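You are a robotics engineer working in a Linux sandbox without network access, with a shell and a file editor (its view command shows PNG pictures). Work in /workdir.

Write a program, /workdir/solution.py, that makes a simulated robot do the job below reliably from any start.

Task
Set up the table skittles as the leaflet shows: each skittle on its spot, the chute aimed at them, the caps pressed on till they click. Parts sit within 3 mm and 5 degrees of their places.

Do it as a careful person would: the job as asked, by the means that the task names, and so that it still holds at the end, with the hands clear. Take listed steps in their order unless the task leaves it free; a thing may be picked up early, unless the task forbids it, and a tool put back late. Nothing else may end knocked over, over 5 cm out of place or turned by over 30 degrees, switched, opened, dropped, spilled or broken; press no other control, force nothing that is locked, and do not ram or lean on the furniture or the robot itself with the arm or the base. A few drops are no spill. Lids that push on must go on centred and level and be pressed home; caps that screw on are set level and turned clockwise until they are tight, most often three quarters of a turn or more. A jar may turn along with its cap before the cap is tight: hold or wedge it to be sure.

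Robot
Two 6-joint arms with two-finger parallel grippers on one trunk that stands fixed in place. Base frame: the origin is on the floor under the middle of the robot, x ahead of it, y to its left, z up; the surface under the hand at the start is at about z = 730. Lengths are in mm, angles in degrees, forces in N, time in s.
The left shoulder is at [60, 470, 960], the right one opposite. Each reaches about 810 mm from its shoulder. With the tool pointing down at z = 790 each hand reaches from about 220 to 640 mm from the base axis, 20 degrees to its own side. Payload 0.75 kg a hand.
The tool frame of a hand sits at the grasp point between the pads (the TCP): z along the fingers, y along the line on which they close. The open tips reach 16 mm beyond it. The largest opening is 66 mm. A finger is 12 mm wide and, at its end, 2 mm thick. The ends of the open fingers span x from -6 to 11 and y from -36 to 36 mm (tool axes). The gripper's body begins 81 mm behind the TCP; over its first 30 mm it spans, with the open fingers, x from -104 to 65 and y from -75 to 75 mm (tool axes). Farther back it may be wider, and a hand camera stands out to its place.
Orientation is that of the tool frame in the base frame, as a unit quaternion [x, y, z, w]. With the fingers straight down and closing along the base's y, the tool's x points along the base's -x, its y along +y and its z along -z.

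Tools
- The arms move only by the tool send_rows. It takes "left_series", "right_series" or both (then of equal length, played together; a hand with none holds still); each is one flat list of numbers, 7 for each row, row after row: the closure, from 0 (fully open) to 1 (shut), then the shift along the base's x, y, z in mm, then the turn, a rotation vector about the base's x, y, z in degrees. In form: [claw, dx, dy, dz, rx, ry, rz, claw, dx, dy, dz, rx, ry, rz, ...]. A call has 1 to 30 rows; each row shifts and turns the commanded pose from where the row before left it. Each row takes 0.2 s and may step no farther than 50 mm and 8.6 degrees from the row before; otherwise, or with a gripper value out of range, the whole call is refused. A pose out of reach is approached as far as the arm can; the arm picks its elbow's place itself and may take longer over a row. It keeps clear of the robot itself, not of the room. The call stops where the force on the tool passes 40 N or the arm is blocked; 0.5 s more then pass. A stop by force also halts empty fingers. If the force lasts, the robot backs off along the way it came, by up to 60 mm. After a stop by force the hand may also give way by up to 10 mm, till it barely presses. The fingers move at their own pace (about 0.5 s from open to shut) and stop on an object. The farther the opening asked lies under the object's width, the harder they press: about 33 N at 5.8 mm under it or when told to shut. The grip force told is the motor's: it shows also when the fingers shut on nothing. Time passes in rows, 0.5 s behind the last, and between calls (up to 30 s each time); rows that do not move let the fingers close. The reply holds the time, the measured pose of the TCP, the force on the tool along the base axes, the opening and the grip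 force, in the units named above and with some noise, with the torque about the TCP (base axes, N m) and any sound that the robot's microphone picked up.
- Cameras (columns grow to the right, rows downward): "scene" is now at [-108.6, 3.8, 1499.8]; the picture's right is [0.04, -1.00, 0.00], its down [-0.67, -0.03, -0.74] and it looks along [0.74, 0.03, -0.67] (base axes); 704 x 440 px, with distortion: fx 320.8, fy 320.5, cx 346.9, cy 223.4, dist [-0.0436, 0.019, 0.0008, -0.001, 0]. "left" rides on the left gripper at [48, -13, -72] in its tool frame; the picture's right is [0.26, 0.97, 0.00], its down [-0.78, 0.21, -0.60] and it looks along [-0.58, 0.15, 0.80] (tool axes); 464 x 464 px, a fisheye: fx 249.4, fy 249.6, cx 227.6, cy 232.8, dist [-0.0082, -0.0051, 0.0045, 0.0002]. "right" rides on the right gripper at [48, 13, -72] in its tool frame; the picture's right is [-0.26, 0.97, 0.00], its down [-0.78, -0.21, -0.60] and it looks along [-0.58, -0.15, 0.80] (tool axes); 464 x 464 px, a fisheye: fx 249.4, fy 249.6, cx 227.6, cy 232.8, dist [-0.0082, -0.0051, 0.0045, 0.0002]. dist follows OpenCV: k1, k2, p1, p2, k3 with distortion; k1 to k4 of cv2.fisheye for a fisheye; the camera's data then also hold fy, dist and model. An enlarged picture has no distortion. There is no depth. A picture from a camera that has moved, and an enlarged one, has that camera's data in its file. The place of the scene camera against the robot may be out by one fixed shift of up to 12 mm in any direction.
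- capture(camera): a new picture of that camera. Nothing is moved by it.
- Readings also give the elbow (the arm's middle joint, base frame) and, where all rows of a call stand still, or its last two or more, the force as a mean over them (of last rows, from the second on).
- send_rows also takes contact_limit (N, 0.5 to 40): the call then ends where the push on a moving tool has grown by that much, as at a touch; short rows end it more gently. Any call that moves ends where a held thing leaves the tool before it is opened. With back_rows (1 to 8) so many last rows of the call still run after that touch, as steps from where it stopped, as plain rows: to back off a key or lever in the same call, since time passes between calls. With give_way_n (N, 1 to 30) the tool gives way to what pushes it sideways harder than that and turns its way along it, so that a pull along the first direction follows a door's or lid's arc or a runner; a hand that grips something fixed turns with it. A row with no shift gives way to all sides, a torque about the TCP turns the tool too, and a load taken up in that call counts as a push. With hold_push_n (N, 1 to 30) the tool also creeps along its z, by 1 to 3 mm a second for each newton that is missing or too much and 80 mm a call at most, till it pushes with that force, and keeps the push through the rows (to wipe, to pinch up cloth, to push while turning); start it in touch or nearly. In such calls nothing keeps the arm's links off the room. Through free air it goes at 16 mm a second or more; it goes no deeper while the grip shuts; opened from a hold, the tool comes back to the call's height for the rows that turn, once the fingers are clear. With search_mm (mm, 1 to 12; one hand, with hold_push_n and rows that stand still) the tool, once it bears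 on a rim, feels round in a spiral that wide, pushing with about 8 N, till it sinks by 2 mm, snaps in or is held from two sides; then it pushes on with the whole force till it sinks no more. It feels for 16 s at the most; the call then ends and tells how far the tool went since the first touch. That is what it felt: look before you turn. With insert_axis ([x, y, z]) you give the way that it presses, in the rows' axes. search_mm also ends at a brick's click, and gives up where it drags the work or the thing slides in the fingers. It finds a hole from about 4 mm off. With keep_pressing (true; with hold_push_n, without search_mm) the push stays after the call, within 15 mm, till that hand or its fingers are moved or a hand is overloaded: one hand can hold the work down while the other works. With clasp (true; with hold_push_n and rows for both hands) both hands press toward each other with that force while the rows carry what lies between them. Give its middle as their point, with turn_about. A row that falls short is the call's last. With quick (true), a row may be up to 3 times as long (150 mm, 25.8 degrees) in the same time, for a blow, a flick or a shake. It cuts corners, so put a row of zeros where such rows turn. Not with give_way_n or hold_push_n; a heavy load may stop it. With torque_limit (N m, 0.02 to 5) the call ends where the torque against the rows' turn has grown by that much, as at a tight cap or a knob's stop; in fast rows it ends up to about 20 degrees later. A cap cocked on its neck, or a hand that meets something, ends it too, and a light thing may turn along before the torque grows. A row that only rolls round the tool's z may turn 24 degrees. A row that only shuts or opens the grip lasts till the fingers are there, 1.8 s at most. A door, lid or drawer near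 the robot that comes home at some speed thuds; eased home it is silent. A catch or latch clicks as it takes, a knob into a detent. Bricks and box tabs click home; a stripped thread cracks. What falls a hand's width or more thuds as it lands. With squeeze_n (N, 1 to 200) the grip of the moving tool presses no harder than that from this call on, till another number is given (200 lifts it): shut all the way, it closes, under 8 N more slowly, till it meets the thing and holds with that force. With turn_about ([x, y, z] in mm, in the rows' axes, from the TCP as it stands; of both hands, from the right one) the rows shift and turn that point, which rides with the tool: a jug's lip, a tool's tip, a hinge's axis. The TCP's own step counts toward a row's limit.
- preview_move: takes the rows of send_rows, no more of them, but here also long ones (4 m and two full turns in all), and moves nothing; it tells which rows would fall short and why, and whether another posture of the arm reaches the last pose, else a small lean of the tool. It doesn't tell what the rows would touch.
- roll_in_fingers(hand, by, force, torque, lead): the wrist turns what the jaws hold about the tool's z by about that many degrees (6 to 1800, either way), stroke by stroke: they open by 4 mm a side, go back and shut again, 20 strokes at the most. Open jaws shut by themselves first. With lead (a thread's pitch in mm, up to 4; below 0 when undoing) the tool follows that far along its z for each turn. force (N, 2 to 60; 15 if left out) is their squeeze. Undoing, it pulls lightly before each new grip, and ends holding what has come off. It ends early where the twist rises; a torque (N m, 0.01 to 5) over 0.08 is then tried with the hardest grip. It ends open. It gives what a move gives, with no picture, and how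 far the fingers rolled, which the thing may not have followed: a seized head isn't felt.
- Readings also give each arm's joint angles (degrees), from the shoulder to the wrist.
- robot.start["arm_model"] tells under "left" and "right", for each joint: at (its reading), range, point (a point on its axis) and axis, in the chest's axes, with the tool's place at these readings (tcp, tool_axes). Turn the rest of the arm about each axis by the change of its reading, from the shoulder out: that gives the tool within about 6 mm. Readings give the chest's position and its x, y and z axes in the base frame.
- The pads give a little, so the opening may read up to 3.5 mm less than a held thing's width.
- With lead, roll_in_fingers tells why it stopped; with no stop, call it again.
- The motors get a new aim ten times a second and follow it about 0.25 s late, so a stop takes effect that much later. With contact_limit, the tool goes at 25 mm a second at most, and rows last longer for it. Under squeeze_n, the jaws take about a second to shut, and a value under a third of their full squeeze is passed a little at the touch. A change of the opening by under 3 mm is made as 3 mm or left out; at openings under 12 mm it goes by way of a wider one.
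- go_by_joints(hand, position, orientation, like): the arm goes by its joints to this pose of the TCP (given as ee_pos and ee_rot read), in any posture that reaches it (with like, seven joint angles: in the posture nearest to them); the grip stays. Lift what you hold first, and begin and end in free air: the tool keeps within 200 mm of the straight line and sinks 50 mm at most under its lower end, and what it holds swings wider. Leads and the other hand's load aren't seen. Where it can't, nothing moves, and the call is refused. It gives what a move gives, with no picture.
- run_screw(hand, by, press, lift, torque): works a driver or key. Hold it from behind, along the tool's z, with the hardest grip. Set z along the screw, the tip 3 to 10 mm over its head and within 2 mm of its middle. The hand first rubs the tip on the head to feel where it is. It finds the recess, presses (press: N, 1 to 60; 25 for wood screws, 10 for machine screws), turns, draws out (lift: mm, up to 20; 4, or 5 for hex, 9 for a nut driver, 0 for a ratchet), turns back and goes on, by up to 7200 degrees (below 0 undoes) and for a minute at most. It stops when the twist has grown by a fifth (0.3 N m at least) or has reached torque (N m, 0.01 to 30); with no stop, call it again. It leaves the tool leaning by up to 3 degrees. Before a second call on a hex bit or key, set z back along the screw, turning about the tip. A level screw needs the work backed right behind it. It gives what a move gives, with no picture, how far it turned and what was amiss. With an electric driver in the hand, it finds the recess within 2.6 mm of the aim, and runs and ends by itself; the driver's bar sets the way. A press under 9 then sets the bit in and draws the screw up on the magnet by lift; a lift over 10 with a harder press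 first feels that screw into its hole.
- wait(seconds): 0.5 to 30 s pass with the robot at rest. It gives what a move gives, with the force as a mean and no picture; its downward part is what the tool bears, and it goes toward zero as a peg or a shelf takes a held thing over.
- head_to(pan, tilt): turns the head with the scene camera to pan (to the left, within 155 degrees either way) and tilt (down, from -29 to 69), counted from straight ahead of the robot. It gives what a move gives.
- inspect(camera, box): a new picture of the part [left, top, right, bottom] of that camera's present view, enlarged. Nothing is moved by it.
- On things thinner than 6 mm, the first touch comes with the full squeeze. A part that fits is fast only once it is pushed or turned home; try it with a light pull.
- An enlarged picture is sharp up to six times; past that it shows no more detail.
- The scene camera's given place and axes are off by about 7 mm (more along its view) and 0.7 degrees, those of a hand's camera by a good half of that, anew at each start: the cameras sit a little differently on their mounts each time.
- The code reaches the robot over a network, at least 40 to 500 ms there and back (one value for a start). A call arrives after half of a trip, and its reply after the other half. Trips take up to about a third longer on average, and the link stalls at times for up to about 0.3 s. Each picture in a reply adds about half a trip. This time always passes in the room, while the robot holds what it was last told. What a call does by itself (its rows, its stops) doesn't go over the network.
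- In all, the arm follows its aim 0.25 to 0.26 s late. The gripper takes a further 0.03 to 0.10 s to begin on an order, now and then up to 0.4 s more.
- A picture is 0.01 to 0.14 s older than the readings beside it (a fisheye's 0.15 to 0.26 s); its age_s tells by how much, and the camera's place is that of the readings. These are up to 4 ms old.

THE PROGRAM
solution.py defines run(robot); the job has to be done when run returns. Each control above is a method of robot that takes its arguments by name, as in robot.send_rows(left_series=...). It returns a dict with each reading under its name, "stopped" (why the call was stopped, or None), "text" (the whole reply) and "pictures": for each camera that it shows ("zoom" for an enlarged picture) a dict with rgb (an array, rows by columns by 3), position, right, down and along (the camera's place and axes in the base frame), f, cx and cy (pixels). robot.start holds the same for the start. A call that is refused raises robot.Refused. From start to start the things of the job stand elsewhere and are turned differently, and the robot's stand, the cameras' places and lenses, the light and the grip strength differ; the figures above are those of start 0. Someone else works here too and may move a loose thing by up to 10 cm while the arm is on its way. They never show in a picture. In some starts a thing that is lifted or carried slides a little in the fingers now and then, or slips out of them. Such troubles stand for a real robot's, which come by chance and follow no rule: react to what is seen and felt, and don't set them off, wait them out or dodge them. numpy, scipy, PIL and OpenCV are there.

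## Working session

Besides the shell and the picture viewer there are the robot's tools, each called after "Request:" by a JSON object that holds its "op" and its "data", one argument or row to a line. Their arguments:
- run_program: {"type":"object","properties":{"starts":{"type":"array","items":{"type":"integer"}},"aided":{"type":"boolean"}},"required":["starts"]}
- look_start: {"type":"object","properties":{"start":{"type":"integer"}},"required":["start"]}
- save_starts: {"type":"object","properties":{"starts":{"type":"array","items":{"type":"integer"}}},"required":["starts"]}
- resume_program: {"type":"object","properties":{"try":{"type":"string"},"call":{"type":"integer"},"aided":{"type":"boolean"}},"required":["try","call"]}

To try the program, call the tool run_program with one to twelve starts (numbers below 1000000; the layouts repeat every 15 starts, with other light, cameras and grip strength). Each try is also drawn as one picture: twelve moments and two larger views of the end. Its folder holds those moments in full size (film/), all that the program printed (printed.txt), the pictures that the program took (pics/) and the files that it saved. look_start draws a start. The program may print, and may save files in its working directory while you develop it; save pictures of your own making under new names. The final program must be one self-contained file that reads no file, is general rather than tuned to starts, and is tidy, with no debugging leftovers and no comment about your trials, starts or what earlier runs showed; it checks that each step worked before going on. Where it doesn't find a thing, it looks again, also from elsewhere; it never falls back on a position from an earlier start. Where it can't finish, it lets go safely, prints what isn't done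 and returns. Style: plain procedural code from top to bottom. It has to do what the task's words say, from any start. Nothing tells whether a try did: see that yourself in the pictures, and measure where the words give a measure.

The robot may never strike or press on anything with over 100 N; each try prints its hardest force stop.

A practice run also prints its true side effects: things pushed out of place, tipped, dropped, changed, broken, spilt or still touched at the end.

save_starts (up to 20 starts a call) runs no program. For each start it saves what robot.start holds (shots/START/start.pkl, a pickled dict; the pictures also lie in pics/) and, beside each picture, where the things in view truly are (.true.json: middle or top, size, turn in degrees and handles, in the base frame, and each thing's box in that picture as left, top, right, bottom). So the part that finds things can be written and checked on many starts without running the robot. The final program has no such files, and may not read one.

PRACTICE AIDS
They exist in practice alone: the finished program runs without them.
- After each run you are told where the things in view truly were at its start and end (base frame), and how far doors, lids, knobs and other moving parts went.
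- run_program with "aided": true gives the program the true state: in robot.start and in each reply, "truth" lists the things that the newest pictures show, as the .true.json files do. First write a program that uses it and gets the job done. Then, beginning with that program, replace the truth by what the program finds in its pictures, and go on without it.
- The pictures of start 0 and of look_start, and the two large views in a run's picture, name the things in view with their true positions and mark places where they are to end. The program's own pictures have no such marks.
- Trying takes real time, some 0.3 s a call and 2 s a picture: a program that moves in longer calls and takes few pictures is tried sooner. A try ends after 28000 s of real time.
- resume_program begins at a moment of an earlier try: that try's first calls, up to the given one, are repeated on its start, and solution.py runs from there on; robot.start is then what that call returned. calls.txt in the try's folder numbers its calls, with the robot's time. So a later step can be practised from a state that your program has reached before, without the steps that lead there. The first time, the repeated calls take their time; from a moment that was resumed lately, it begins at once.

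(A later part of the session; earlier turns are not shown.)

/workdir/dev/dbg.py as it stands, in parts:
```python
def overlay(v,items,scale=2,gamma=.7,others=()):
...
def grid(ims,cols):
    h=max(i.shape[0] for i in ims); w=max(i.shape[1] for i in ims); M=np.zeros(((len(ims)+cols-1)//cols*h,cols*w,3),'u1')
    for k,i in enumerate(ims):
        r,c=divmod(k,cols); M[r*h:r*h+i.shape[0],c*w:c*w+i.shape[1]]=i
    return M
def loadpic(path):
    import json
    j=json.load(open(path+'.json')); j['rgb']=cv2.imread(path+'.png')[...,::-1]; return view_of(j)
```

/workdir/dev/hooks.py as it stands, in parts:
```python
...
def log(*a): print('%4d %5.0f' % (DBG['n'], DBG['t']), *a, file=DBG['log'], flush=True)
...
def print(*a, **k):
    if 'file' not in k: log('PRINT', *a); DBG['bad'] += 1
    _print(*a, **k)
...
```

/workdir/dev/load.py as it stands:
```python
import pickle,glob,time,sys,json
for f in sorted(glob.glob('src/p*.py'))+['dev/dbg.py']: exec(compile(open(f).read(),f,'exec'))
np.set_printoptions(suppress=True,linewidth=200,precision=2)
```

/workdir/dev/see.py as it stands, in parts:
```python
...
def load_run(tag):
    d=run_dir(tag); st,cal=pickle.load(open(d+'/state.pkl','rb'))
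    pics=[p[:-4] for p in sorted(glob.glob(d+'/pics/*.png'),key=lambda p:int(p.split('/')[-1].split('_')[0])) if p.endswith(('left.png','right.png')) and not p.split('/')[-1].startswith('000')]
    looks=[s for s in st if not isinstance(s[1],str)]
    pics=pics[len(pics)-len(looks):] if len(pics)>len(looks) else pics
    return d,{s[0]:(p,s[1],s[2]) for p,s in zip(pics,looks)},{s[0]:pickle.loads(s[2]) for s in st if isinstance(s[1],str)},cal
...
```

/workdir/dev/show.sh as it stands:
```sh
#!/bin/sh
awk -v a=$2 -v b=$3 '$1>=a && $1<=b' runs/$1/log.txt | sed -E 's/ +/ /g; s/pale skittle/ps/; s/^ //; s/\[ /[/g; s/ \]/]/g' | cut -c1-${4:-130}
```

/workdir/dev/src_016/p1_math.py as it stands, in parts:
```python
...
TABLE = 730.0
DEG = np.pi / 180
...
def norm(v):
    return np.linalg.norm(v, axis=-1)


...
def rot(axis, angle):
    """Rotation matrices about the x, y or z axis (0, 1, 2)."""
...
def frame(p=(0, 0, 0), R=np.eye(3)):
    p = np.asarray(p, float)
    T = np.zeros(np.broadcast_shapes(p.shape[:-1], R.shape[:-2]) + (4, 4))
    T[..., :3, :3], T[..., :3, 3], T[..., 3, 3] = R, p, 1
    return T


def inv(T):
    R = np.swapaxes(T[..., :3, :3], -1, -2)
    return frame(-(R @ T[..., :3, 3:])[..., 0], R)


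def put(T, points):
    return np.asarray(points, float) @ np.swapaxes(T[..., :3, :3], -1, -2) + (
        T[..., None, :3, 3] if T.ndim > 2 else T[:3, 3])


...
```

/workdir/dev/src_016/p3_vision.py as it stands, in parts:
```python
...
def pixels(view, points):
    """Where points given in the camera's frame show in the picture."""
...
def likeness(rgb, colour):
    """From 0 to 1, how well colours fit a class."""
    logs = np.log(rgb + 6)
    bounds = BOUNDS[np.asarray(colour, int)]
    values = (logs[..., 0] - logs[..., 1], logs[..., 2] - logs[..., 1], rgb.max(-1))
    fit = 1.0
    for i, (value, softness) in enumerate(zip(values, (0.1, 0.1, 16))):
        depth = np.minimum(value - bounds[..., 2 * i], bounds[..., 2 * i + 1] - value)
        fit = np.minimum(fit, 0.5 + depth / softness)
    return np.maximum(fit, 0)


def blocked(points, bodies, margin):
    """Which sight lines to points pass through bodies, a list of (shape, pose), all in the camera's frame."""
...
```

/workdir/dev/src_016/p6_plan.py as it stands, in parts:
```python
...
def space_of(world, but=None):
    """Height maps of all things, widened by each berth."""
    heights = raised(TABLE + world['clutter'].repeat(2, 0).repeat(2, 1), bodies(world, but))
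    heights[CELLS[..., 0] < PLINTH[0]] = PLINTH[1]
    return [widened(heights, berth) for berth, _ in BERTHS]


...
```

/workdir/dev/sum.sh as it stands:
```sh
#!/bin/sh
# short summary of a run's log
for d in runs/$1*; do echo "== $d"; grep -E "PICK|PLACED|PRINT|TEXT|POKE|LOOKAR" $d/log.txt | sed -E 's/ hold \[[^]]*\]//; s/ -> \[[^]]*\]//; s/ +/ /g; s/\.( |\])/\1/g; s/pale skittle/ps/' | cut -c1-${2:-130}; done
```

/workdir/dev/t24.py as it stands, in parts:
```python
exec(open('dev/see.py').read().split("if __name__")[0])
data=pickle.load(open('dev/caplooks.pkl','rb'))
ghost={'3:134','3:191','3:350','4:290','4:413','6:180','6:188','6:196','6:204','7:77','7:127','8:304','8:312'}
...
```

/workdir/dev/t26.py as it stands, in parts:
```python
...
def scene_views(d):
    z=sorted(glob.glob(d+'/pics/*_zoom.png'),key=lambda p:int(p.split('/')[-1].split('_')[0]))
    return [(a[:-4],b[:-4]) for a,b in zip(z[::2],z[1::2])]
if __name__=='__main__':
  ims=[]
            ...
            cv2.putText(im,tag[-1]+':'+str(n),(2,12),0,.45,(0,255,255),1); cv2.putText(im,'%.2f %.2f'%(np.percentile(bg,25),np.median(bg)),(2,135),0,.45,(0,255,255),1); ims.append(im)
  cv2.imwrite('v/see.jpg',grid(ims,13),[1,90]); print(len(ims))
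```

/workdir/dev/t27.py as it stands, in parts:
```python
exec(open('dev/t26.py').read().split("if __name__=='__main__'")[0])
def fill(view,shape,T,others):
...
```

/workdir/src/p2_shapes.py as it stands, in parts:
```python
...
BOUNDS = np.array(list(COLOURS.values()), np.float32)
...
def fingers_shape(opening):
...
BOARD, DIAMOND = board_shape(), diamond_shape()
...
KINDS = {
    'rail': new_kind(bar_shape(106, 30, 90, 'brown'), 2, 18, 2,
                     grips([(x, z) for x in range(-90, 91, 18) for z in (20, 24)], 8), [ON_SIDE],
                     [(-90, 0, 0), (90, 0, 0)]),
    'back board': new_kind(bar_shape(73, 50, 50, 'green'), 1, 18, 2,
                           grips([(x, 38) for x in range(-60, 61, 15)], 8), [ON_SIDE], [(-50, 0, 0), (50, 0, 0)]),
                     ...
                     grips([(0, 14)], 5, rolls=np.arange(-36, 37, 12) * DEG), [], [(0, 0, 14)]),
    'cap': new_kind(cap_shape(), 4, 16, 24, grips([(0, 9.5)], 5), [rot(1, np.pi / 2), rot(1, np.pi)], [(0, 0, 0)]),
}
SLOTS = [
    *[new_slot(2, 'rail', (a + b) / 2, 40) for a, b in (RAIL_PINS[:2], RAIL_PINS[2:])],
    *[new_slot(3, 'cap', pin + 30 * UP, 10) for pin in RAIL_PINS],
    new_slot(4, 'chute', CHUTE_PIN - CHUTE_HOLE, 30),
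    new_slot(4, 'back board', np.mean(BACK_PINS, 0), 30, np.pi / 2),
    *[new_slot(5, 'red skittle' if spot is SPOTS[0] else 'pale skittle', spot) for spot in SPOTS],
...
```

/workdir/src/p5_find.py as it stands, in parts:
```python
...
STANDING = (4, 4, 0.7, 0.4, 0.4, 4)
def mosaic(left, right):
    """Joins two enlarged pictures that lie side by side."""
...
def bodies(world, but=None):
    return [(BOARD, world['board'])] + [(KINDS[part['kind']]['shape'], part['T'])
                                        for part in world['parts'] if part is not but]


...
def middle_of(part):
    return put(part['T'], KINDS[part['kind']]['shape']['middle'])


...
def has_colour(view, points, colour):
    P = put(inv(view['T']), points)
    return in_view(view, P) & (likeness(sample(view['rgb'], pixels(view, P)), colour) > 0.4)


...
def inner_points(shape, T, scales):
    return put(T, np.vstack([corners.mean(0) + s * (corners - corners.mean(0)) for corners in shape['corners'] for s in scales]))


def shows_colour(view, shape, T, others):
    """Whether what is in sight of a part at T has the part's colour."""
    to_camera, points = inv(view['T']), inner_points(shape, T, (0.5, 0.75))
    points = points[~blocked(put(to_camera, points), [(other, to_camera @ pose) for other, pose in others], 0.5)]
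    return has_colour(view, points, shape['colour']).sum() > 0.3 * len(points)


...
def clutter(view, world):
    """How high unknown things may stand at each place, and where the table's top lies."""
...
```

```bash
cd /workdir && export OMP_NUM_THREADS=1 OPENBLAS_NUM_THREADS=1 && cat > dev/sub.py <<'EOF'
def sub(f,a,b):
    f='src/'+[x for x in __import__('os').listdir('src') if x.startswith(f)][0]
    s=open(f).read(); assert s.count(a)==1,(f,s.count(a),a); open(f,'w').write(s.replace(a,b))
EOF
python - <<'EOF'
exec(open('dev/sub.py').read())
sub('p5',"shape['colour']).sum() > 0.3 * len(points)","shape['colour']).sum() >= 0.45 * len(points)")
sub('p2',"[rot(1, np.pi / 2), rot(1, np.pi)], [(0, 0, 0)]),","[rot(1, np.pi / 2)], [(0, 0, 0)]),")
EOF
dev/sum.sh 020_start3 110 | tail -32; dev/sum.sh 020_start4 110 | tail -36; grep SURVEY runs/020_start[34]/log.txt | grep -v "missing \[\] fallen \[\]" | cut -c1-170
```

```text
 487 1095 PICK chute left [323.6 73.7 761.6] tilt 17 tip -0 q [-45 53 61 -15 78 -43] True
 515 1141 PLACED chute [-0.6 -0.8 0 ] yaw 0.2
 520 1153 PICK back board right [ 702.1 -523.5 755 ] tilt 17 tip 0 q [ 1 61 46 -15 57 -141] True
 544 1200 PLACED back board [-0.1 0.1 -0.2] yaw -0.1
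 549 1212 PICK ps right [294 17.7 766 ] tilt 8 tip 0 q [63 53 56 4 73 60] True
 559 1235 TEXT ['stopped in row 11 (right hand): the held thing left the tool; the commanded pose is now the m
 559 1235 PRINT the right arm was stopped: stopped in row 11 (right hand): the held thing left the tool; the c
 561 1238 PRINT the ps is not in the fingers as it should be
 566 1249 PICK ps left [532.5 187.8 766 ] tilt 8 tip 0 q [-27 55 51 -9 78 -57] False
 584 1305 PICK ps right [265.9 -1.1 766 ] tilt 25 tip 0 q [59 55 57 17 81 53] True
 603 1339 PLACED ps [0.1 0.2 0 ] yaw 0.0
 608 1351 PICK ps left [458.5 179.6 766 ] tilt 8 tip 0 q [-33 44 72 -7 70 -33] False
 625 1393 PICK ps right [264 -1.1 766 ] tilt 8 tip 0 q [65 46 69 4 66 61] True
 647 1437 PLACED ps [ 0.6 -0.5 0 ] yaw 0.0
 652 1449 PICK ps right [382.1 190.4 766 ] tilt 50 tip 0 q [ 63 67 43 23 21 146] True
 680 1510 PLACED ps [ 1.5 -0.2 0 ] yaw -0.1
 685 1523 PICK ps left [618 210.5 766 ] tilt 17 tip 0 q [ -20 55 53 -15 59 -137] False
 703 1571 PICK ps right [265.8 -0.8 766 ] tilt 8 tip 0 q [65 46 69 4 66 61] True
 724 1609 PLACED ps [-0.6 0.9 0 ] yaw -0.0
 729 1621 PICK red skittle left [511 288.1 766 ] tilt 8 tip 0 q [-17 40 81 -11 61 -74] False
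 747 1665 PICK red skittle right [264.9 -0.1 766 ] tilt 8 tip 0 q [65 47 69 4 66 61] True
 767 1705 PLACED red skittle [1.1 0.6 0 ] yaw -0.0
 772 1717 PICK ps right [318 166.7 766 ] tilt 32 tip 0 q [ 65 64 39 14 46 146] True
 802 1783 PLACED ps [0.1 1.6 0 ] yaw 0.0
 807 1795 PICK ps left [503.5 241.3 766 ] tilt 8 tip 0 q [-24 46 69 -6 72 -25] False
 824 1837 PICK ps right [263.5 -0.5 766 ] tilt 8 tip 0 q [65 46 69 4 66 61] True
 845 1877 PLACED ps [-0.9 0.5 0 ] yaw 0.0
 849 1885 PICK ps left [504.1 342.9 766 ] tilt 8 tip 0 q [-14 40 81 -4 66 -14] False
 866 1926 PICK ps right [264.3 -0.7 766 ] tilt 8 tip 0 q [65 46 69 4 66 61] True
 885 1966 PLACED ps [1.2 0.5 0 ] yaw 0.0
 890 1977 PRINT no ps is within reach
 892 1977 PRINT no ps is within reach
 318 713 POKE
 325 723 TEXT ['heard: snap'] None
 327 726 PLACED cap [-0.2 -0.3 0 ] yaw 0.0
 332 737 PICK cap right [ 425.4 -427 739.2] tilt 8 tip 0 q [ 12 25 124 -18 25 -109] True
 390 826 POKE
 397 836 TEXT ['heard: snap'] None
 399 839 PLACED cap [ 0.7 -0.3 0 ] yaw -0.0
 404 850 PICK cap right [ 455.5 -451.7 739.2] tilt 8 tip 0 q [ 8 32 109 -13 42 -45] True
 406 857 PRINT the cap is not where it was seen
 410 866 PICK cap right [442.2 -63.3 757.2] tilt 17 tip -0 q [ 43 48 74 16 51 106] True
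 413 879 PRINT the cap is not where it was seen
 418 894 PRINT no cap is within reach
 420 894 PRINT no cap is within reach
 422 894 PRINT no cap is within reach
 424 894 PRINT no cap is within reach
 426 894 PRINT no cap is within reach
 428 894 PICK chute left [745.5 381.5 761.6] tilt 28 tip 22 q [-10 66 39 9 47 121] False
 444 942 PICK chute left [310.7 1.3 761.6] tilt 17 tip 0 q [ -57 42 84 -15 47 -100] True
 470 988 PLACED chute [ 0.7 -0 0 ] yaw -0.1
 475 1001 PICK back board right [ 494.4 -523.2 755 ] tilt 8 tip 0 q [ -5 28 110 -9 33 -150] True
 500 1049 PLACED back board [-0.4 -0.4 -0.1] yaw -0.1
 504 1057 PICK ps right [383.8 139.8 766 ] tilt 32 tip 0 q [ 67 61 46 -19 42 -149] True
 509 1074 PRINT the ps is not where it was seen
 515 1092 PICK ps left [512.7 198 766 ] tilt 0 tip 0 q [-34 45 72 5 63 -30] False
 533 1153 PICK ps right [266 -1.3 766 ] tilt 17 tip 0 q [62 39 84 17 52 95] True
 559 1201 PRINT the ps does not sit in its place
 564 1212 PICK ps right [ 584.8 -187.8 784 ] tilt 17 tip 0 q [ 24 51 57 14 65 108] True
 587 1253 PLACED ps [ 0.2 -1.9 0 ] yaw 0.0
 592 1264 PICK ps left [606.5 204.8 766 ] tilt 8 tip 0 q [ -28 55 51 3 65 -158] False
 603 1295 TEXT ['stopped in row 11 (left hand): the held thing left the tool; the commanded pose is now the me
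 603 1295 PRINT the left arm was stopped: stopped in row 11 (left hand): the held thing left the tool; the com
 605 1297 PRINT the ps is not in the fingers as it should be
 610 1307 PICK ps right [389.7 196.8 766 ] tilt 50 tip 0 q [ 63 67 44 24 22 147] True
 639 1380 PRINT the ps does not sit in its place
 644 1392 PICK ps right [ 547.2 -154.6 784 ] tilt 25 tip 0 q [ 40 40 81 -27 40 -124] True
 675 1447 PRINT the ps does not sit in its place
runs/020_start3/log.txt: 479  1027 SURVEY [524.4 -78.9] -90.3 missing ['chute'] fallen [] filled 5
runs/020_start3/log.txt: 566  1249 SURVEY [524.2 -78.9] -90.2 missing [] fallen ['pale skittle'] filled 7
runs/020_start3/log.txt: 608  1351 SURVEY [524.2 -78.9] -90.2 missing [] fallen ['pale skittle'] filled 8
runs/020_start3/log.txt: 652  1449 SURVEY [524.2 -78.9] -90.2 missing [] fallen ['pale skittle'] filled 9
runs/020_start3/log.txt: 685  1523 SURVEY [524.2 -78.9] -90.2 missing [] fallen ['pale skittle'] filled 10
runs/020_start3/log.txt: 729  1621 SURVEY [524.2 -78.9] -90.2 missing [] fallen ['pale skittle'] filled 11
runs/020_start3/log.txt: 772  1717 SURVEY [524.2 -78.9] -90.3 missing [] fallen ['pale skittle'] filled 12
runs/020_start3/log.txt: 807  1795 SURVEY [524.1 -78.9] -90.3 missing [] fallen ['pale skittle'] filled 13
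runs/020_start3/log.txt: 849  1885 SURVEY [524.1 -78.9] -90.2 missing [] fallen ['pale skittle'] filled 14
runs/020_start3/log.txt: 890  1977 SURVEY [524.1 -78.9] -90.2 missing [] fallen ['pale skittle'] filled 15
runs/020_start3/log.txt: 892  1977 SURVEY [524.1 -78.9] -90.2 missing [] fallen ['pale skittle'] filled 15
runs/020_start4/log.txt: 515  1092 SURVEY [528.  -67.5] -89.9 missing [] fallen ['pale skittle'] filled 7
runs/020_start4/log.txt: 564  1212 SURVEY [528.  -67.5] -89.9 missing [] fallen ['pale skittle'] filled 7
runs/020_start4/log.txt: 592  1264 SURVEY [528.  -67.5] -89.9 missing [] fallen ['pale skittle'] filled 8
runs/020_start4/log.txt: 610  1307 SURVEY [528.  -67.5] -89.9 missing [] fallen ['pale skittle', 'pale skittle'] filled 8
runs/020_start4/log.txt: 644  1392 SURVEY [528.  -67.5] -89.9 missing [] fallen ['pale skittle', 'pale skittle'] filled 8
```

```bash
cd /workdir && export OMP_NUM_THREADS=1 OPENBLAS_NUM_THREADS=1 && cat > dev/wv.py <<'EOF'
# a run's world at a survey, with its scene view and arms:  v,w,arms = world_at(tag,n)
exec(open('dev/t26.py').read().split("if __name__=='__main__'")[0])
def world_at(tag,n):
    d,looks,worlds,cal=load_run(tag); keys=sorted(worlds); pairs=scene_views(d)[-len(worlds):]
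    w=worlds[n]; a,b=pairs[keys.index(n)]
    v=mosaic(loadpic(a),loadpic(b)); v['T']=w['level']@v['T']
    for p in w['parts']:
        if p['slot']: p['slot']=min((s for s in SLOTS if s['kind']==p['kind']),key=lambda s:norm((s['T']-p['slot']['T'])[:3,3]))
    w['clutter'],w['top']=clutter(v,w)
    return v,w,{h:cal[h][2] for h in cal} if cal else None
def show_world(v,w,path='v/see.jpg',scale=1):
    im=overlay(v,[(s,inv(v['T'])@T) for s,T in bodies(w)],scale)
    H=space_of(w)[0]; H=np.clip((H-TABLE)*2.5,0,255).astype('u1')[::-1,::-1]; H=cv2.applyColorMap(H,cv2.COLORMAP_JET)
    H=cv2.resize(H,None,fx=im.shape[1]/H.shape[1],fy=im.shape[1]/H.shape[1],interpolation=cv2.INTER_NEAREST)
    cv2.imwrite(path,np.vstack([im,H]),[1,85])
if __name__=='__main__':
    v,w,arms=world_at(sys.argv[1],int(sys.argv[2])); show_world(v,w)
EOF
python dev/wv.py 020_start4 610; python dev/see.py 020_start4 1.3 507 509
```

```text
(no output)
```

```bash
cd /workdir && export OMP_NUM_THREADS=1 OPENBLAS_NUM_THREADS=1 && cp v/see.jpg v/a.jpg; python dev/wv.py 020_start4 610; dev/show.sh 020_start4 504 515
```

```text
504 1057 SURVEY [528. -67.5] -89.9 missing [] fallen [] filled 7
504 1057 PICK ps right [383.8 139.8 766.] hold [7.4 0. 67.8] tilt 32 tip 0 q [67. 61. 46. -19. 42. -149.] -> [584.8 -183. 748.] Tr
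506 1071 lower 20 miss [-0.4 -2.1 -3.6] rot 0.5 F [1. 2. 1.5]
507 1071 fit ps share 0.71 sight 1.00 n 31 [-1.5 -0.2 0.1] [-0. -0.1 0.]
508 1074 lower 22 miss [-0.3 -0.7 -3.1] rot 0.6 F [-1.6 -3. 0.4]
509 1074 fit ps share 0.62 sight 1.00 n 28 [-0.1 -0.2 0.1] [-0.1 -0. -0.]
509 1074 PRINT the ps is not where it was seen
515 1092 SURVEY [528. -67.5] -89.9 missing [] fallen ['ps'] filled 7
515 1092 PICK ps left [512.7 198. 766.] hold [3.7 0. 71.] tilt 0 tip 0 q [-34. 45. 72. 5. 63. -30.] -> [265. 0. 730.] False
```

View /workdir/v/see.jpg

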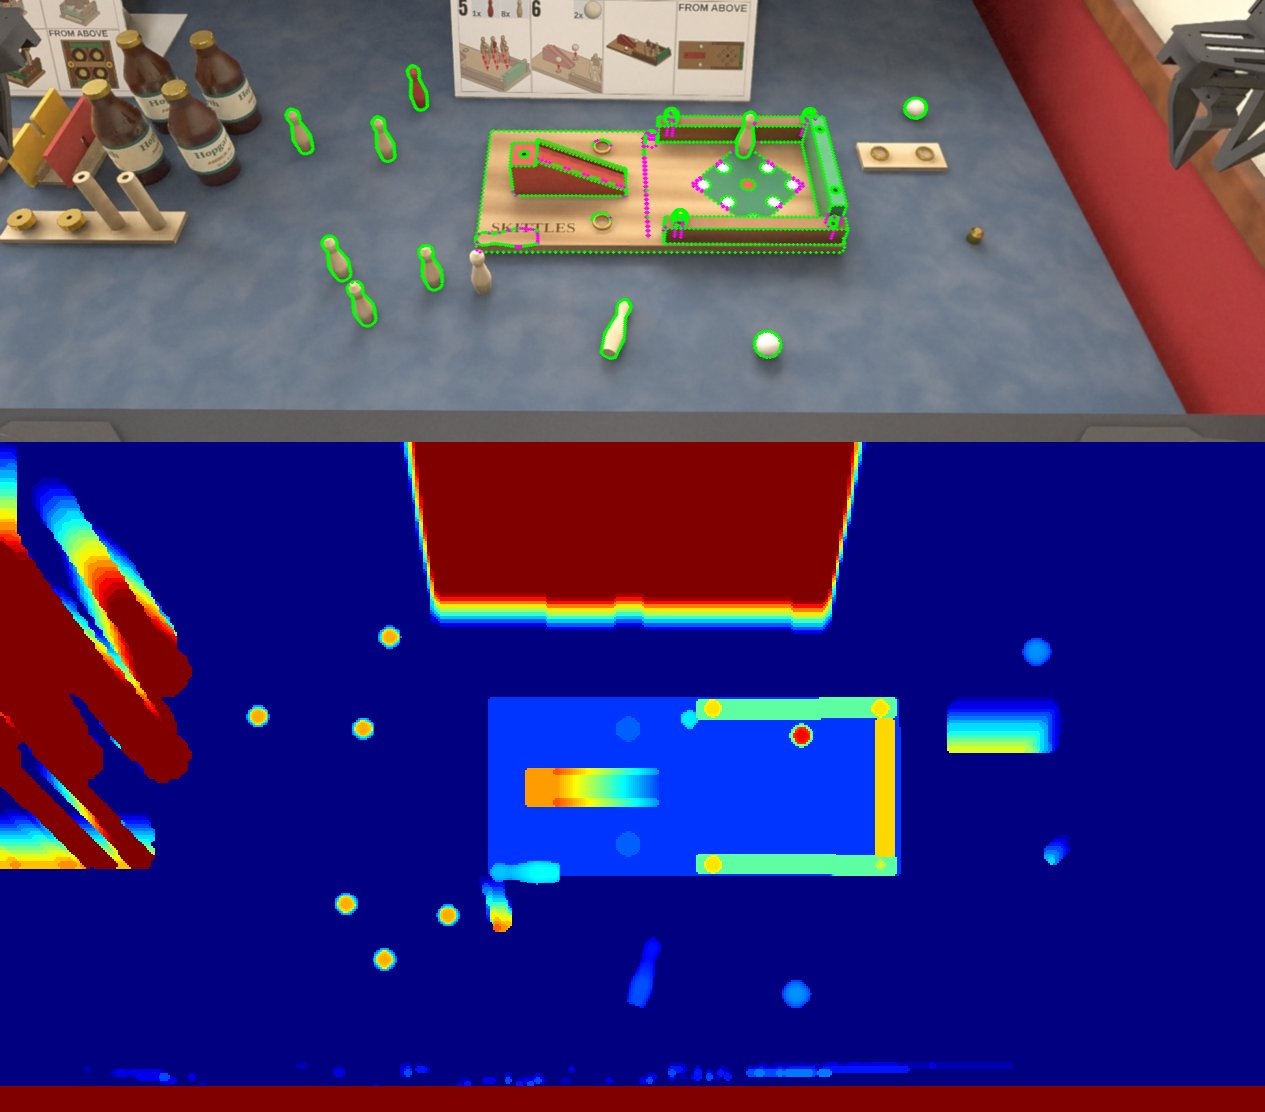

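View /workdir/v/a.jpg

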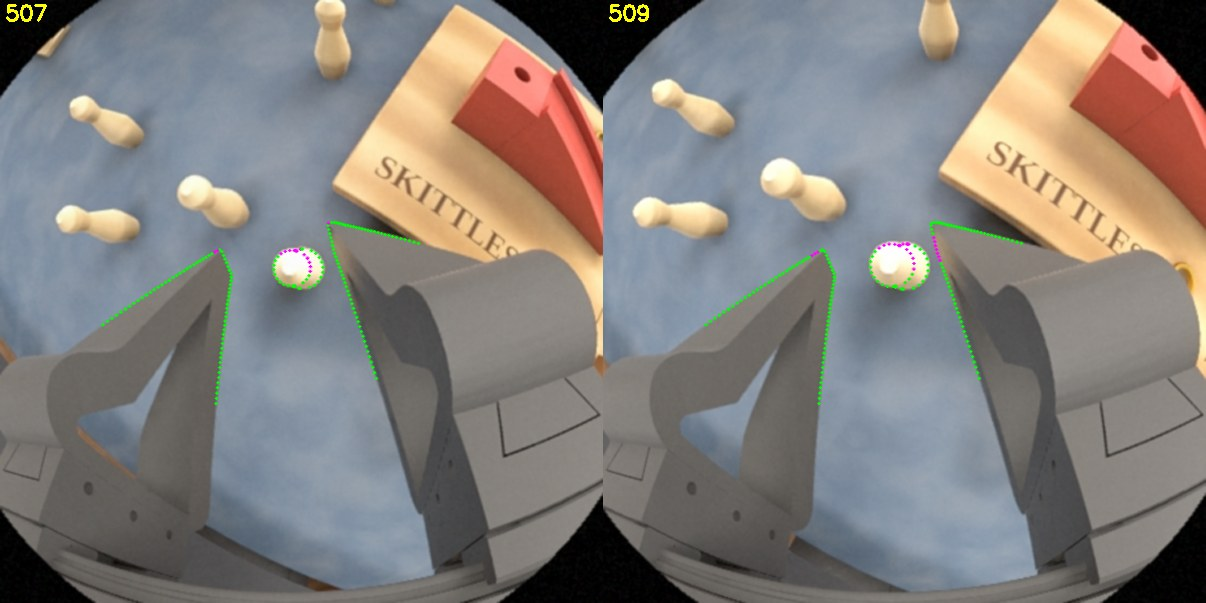

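```bash
cd /workdir && export OMP_NUM_THREADS=1 OPENBLAS_NUM_THREADS=1 && grep -E "back board" runs/020_start[78]/log.txt | cut -c1-170 | head; python - <<'EOF'
import sys; sys.argv=['x']; __name__='x'
exec(open('dev/wv.py').read())
d,looks,worlds,cal=load_run('020_start4'); im=cv2.imread(looks[509][0]+'.png')[...,::-1]
print(im[186:222:3,215:245:6].reshape(12,-1))
for tag in ('020_start7','020_start8'):
    d,looks,worlds,cal=load_run(tag)
    print([ (n,middle_of(p).round().tolist()) for n,w in sorted(worlds.items()) for p in w['parts'] if p['kind']=='back board'][::6])
    n=[n for n in sorted(worlds) if n>(410 if tag[-1]=='7' else 380)][0]
    v,w,arms=world_at(tag,n); show_world(v,w,'v/%s.jpg'%tag[-1],0.75)
cv2.imwrite('v/see.jpg',grid([cv2.imread('v/7.jpg'),cv2.imread('v/8.jpg')],2))
EOF
```

```text
runs/020_start7/log.txt: 405   816 PRINT no back board is within reach
runs/020_start7/log.txt: 407   816 PRINT no back board is within reach
runs/020_start7/log.txt: 409   816 PRINT no back board is within reach
runs/020_start7/log.txt: 411   816 PRINT no back board is within reach
runs/020_start7/log.txt: 413   816 PRINT no back board is within reach
runs/020_start7/log.txt: 415   816 PRINT no back board is within reach
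runs/020_start8/log.txt: 358   769 PRINT no back board is within reach
runs/020_start8/log.txt: 360   769 PRINT no back board is within reach
runs/020_start8/log.txt: 362   769 PRINT no back board is within reach
runs/020_start8/log.txt: 364   769 PRINT no back board is within reach
[[106 112 116 232 234 226 156 152 143 215 205 189 113 114 114]
 [255 255 253 255 255 255 255 255 255 255 255 251 255 255 235]
 [252 252 252 254 255 254 254 255 255 252 254 251 254 254 237]
 [255 255 254 255 255 255 255 254 255 254 253 251 255 255 234]
 [255 255 248 255 255 255 255 255 249 253 252 236 255 254 221]
 [255 255 245 255 255 250 254 255 224 253 255 220 255 255 210]
 [255 255 241 253 253 242 255 245 196 255 249 192 252 245 188]
 [255 254 226 255 255 241 244 213 156 255 233 171 254 229 169]
 [202 175 129 227 208 174 234 196 139 248 211 150 238 198 144]
 [195 163 117 196 160 114 218 179 126 235 196 140 216 177 126]
 [191 161 115 186 152 106 206 169 118 193 158 110 193 157 110]
 [120 106  85 175 148 108 171 138  97 168 136  96 170 141 102]]
[(8, [687.0, -445.0, 755.0]), (185, [687.0, -445.0, 755.0]), (317, [687.0, -445.0, 755.0]), (407, [687.0, -445.0, 755.0])]
[(8, [706.0, -359.0, 755.0]), (254, [706.0, -359.0, 755.0]), (321, [706.0, -359.0, 755.0]), (364, [706.0, -359.0, 755.0]), (457, [706.0, -359.0, 755.0]), (716, [706.0, -359.0, 755.0])]
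```

View /workdir/v/see.jpg

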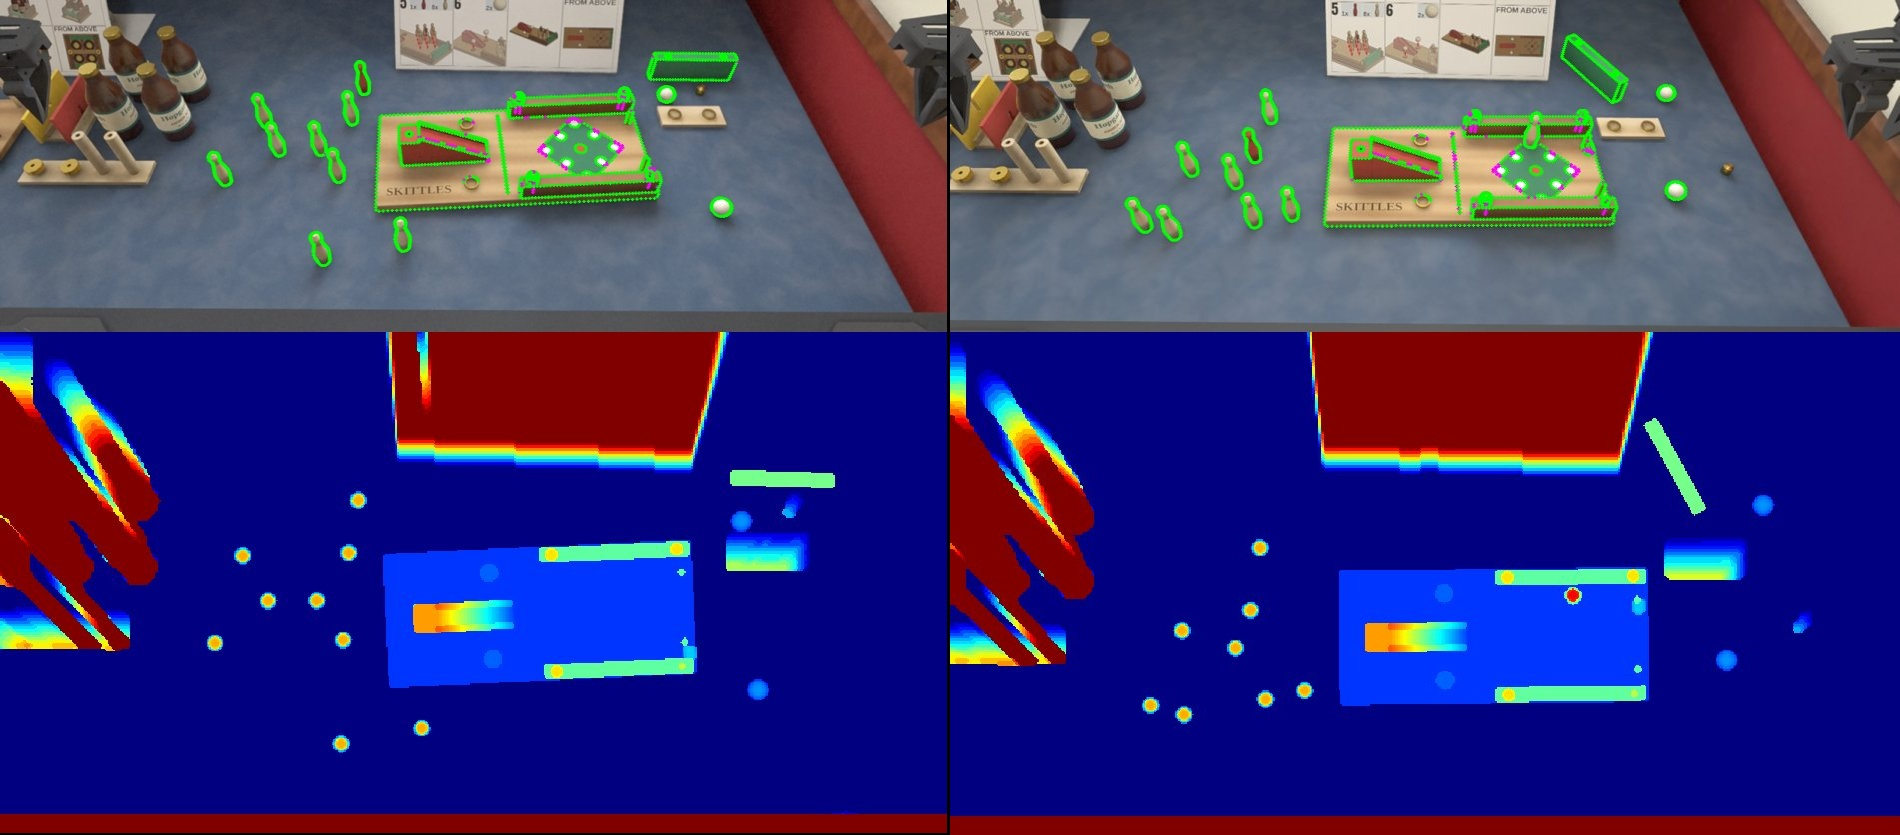

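```bash
cd /workdir && export OMP_NUM_THREADS=1 OPENBLAS_NUM_THREADS=1 && python - <<'EOF'
exec(open('dev/sub.py').read())
sub('p3','''    """From 0 to 1, how well colours fit a class."""
    logs = np.log(rgb + 6)
    bounds = BOUNDS[np.asarray(colour, int)]
    values = (logs[..., 0] - logs[..., 1], logs[..., 2] - logs[..., 1], rgb.max(-1))
    fit = 1.0
    for i, (value, softness) in enumerate(zip(values, (0.1, 0.1, 16))):
        depth = np.minimum(value - bounds[..., 2 * i], bounds[..., 2 * i + 1] - value)
        fit = np.minimum(fit, 0.5 + depth / softness)
    return np.maximum(fit, 0)
''','''    """From 0 to 1, how well colours fit a class. Where glare cuts off red or green, they may truly be stronger."""
    logs, glare = np.log(rgb + 6), np.float32(0.25) * (rgb > 246)
    bounds = BOUNDS[np.asarray(colour, int)]
    red, blue, bright = logs[..., 0] - logs[..., 1], logs[..., 2] - logs[..., 1], rgb.max(-1)
    fit = 1.0
    for i, (most, least, softness) in enumerate(((red + glare[..., 0], red, 0.1), (blue, blue - glare[..., 1], 0.1),
                                                 (bright, bright, 16))):
        fit = np.minimum(fit, 0.5 + np.minimum(most - bounds[..., 2 * i], bounds[..., 2 * i + 1] - least) / softness)
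    return np.maximum(fit, 0)
''')
EOF
cat > dev/t28.py <<'EOF'
# refit all picking looks: share and colour fill per kind
exec(open('dev/see.py').read().split("if __name__")[0])
res={}
for tag in sys.argv[1:]:
    d,looks,worlds,cal=load_run(tag)
    for n,(p,T,items) in sorted(looks.items()):
        if len(items)<2 or items[1][0] not in KINDS or items[0][1]<KINDS[items[1][0]]['width']+6: continue
        kind,T0,_=items[1]; shape=KINDS[kind]['shape']; w=worlds[max(k for k in worlds if k<=n)]
        v=loadpic(p); v['T']=T; fg=(fingers_shape(items[0][1]),T@items[0][2])
        others=[(BOARD,w['board']),fg]
        f=fit(v,shape,T@T0,(5,5,.7,.3,.3,3),others,11)
        pts=inner_points(shape,f['T'],(.5,.75)); pts=pts[~blocked(put(inv(T),pts),[(o,inv(T)@P) for o,P in others],.5)]
        res.setdefault(kind,[]).append((round(float(f['share']),2),round(float(has_colour(v,pts,shape['colour']).mean()),2),tag[-1]+':'+str(n)))
for k,r in res.items(): print(k,len(r),sorted(r)[:20 if k=='cap' else 6],'\n     fill',sorted((x[1],x[2]) for x in r if x[0]>.65)[:5])
EOF
python dev/t28.py 019_start0 019_start1 019_start2 020_start3 020_start4 020_start5 020_start6 020_start7 020_start8
```

```text
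rail 50 [(0.0, 0.0, '6:77'), (0.55, 0.46, '0:108'), (0.75, 0.75, '3:162'), (0.76, 0.62, '4:193'), (0.76, 0.75, '3:164'), (0.77, 0.5, '1:131')] 
     fill [(0.5, '1:129'), (0.5, '1:131'), (0.5, '8:121'), (0.56, '6:142'), (0.56, '7:137')]
chute 28 [(0.88, 1.0, '3:364'), (0.91, 1.0, '3:366'), (0.94, 1.0, '2:451'), (0.95, 1.0, '2:449'), (0.95, 1.0, '4:447'), (0.95, 1.0, '5:508')] 
     fill [(1.0, '0:120'), (1.0, '0:122'), (1.0, '0:137'), (1.0, '0:139'), (1.0, '1:361')]
back board 16 [(0.72, 1.0, '4:480'), (0.74, 1.0, '3:525'), (0.77, 1.0, '4:478'), (0.79, 1.0, '3:523'), (0.82, 1.0, '5:427'), (0.9, 0.94, '2:394')] 
     fill [(0.94, '0:211'), (0.94, '2:394'), (1.0, '0:209'), (1.0, '1:393'), (1.0, '1:395')]
pale skittle 172 [(0.77, 1.0, '4:647'), (0.77, 1.0, '5:570'), (0.8, 0.87, '4:649'), (0.83, 1.0, '1:449'), (0.83, 1.0, '1:682'), (0.84, 1.0, '1:680')] 
     fill [(0.44, '4:567'), (0.82, '3:775'), (0.86, '8:374'), (0.87, '4:649'), (0.96, '4:616')]
red skittle 20 [(0.88, 1.0, '0:466'), (0.88, 1.0, '3:734'), (0.89, 1.0, '3:750'), (0.89, 1.0, '8:562'), (0.9, 1.0, '0:468'), (0.9, 1.0, '1:594')] 
     fill [(1.0, '0:448'), (1.0, '0:450'), (1.0, '0:466'), (1.0, '0:468'), (1.0, '1:576')]
ball 16 [(1.0, 1.0, '0:663'), (1.0, 1.0, '0:665'), (1.0, 1.0, '0:690'), (1.0, 1.0, '0:692'), (1.0, 1.0, '1:822'), (1.0, 1.0, '1:824')] 
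     fill [(1.0, '0:663'), (1.0, '0:665'), (1.0, '0:690'), (1.0, '0:692'), (1.0, '1:822')]
cap 86 [(0.0, 0.0, '4:290'), (0.15, 0.0, '4:413'), (0.23, 0.0, '8:312'), (0.27, 0.0, '6:188'), (0.31, 0.0, '7:127'), (0.41, 0.0, '3:191'), (0.43, 0.0, '3:134'), (0.45, 0.0, '6:180'), (0.47, 0.0, '3:350'), (0.5, 0.0, '7:77'), (0.51, 0.0, '6:196'), (0.53, 0.0, '8:304'), (0.64, 0.0, '6:204'), (0.71, 0.88, '2:365'), (0.74, 0.75, '3:340'), (0.77, 0.68, '3:342'), (0.84, 0.98, '6:267'), (0.87, 0.93, '2:256'), (0.87, 1.0, '4:242'), (0.87, 1.0, '6:265')] 
     fill [(0.37, '5:180'), (0.47, '5:178'), (0.68, '3:342'), (0.73, '5:292'), (0.73, '6:314')]
```

```bash
cd /workdir && export OMP_NUM_THREADS=1 OPENBLAS_NUM_THREADS=1
grep -n "glare" src/p3_vision.py | head -3; python dev/see.py 020_start8 1.2 121; cp v/see.jpg v/a.jpg; python dev/see.py 019_start0 1.2 108; cp v/see.jpg v/b.jpg;  python dev/see.py 020_start4 1.2 567; python -c "
import cv2,numpy as np; cv2.imwrite('v/see.jpg',np.hstack([cv2.imread('v/%s.jpg'%k) for k in ('a','b','see')]))"
```

```text
44:    """From 0 to 1, how well colours fit a class. Where glare cuts off red or green, they may truly be stronger."""
45:    logs, glare = np.log(rgb + 6), np.float32(0.25) * (rgb > 246)
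49:    for i, (most, least, softness) in enumerate(((red + glare[..., 0], red, 0.1), (blue, blue - glare[..., 1], 0.1),
```

View /workdir/v/see.jpg

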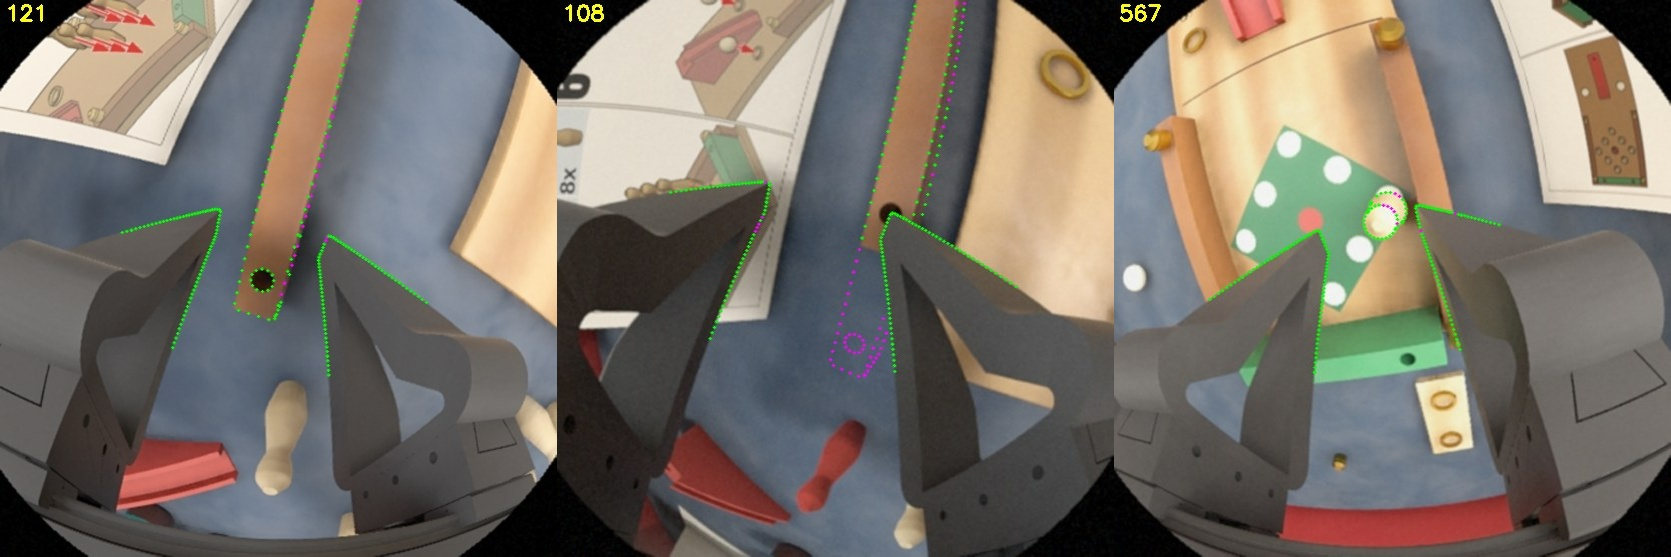

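```bash
cd /workdir && export OMP_NUM_THREADS=1 OPENBLAS_NUM_THREADS=1 && cat > dev/t29.py <<'EOF'
exec(open('dev/see.py').read().split("if __name__")[0])
data=pickle.load(open('dev/caplooks.pkl','rb')); ims=[]; shape=KINDS['cap']['shape']
for tag,n,p,T,fing,it in data:
    key=tag[-1]+':'+str(n)
    if key not in ('2:365','3:340','3:342','6:267','2:256'): continue
    v=loadpic(p); v['T']=T; fg=(fingers_shape(fing[1]),T@fing[2])
    m=put(T@it[2],shape['middle']); out=[]
    for way,rest in enumerate(KINDS['cap']['rests']):
        fs=[fit(v,shape,frame((*m[:2],TABLE),rot(2,y*DEG))@rest,STANDING,[fg],6) for y in (range(0,360,15) if way else [0])]
        f=max(fs,key=lambda f:f['share']); out.append(round(float(f['share']),2))
        im=overlay(v,[(shape,inv(T)@f['T'])],5); x,y=(pixels(v,put(inv(T),m))*5).astype(int); ims.append(im[y-170:y+170,x-170:x+170])
    print(key,out)
cv2.imwrite('v/see.jpg',grid(ims[0::2]+ims[1::2],5))
EOF
python dev/t29.py
```

```text
2:256 [0.87, 0.74]
2:365 [0.72, 0.75]
3:340 [0.77, 0.89]
3:342 [0.75, 0.84]
6:267 [0.83, 0.7]
```

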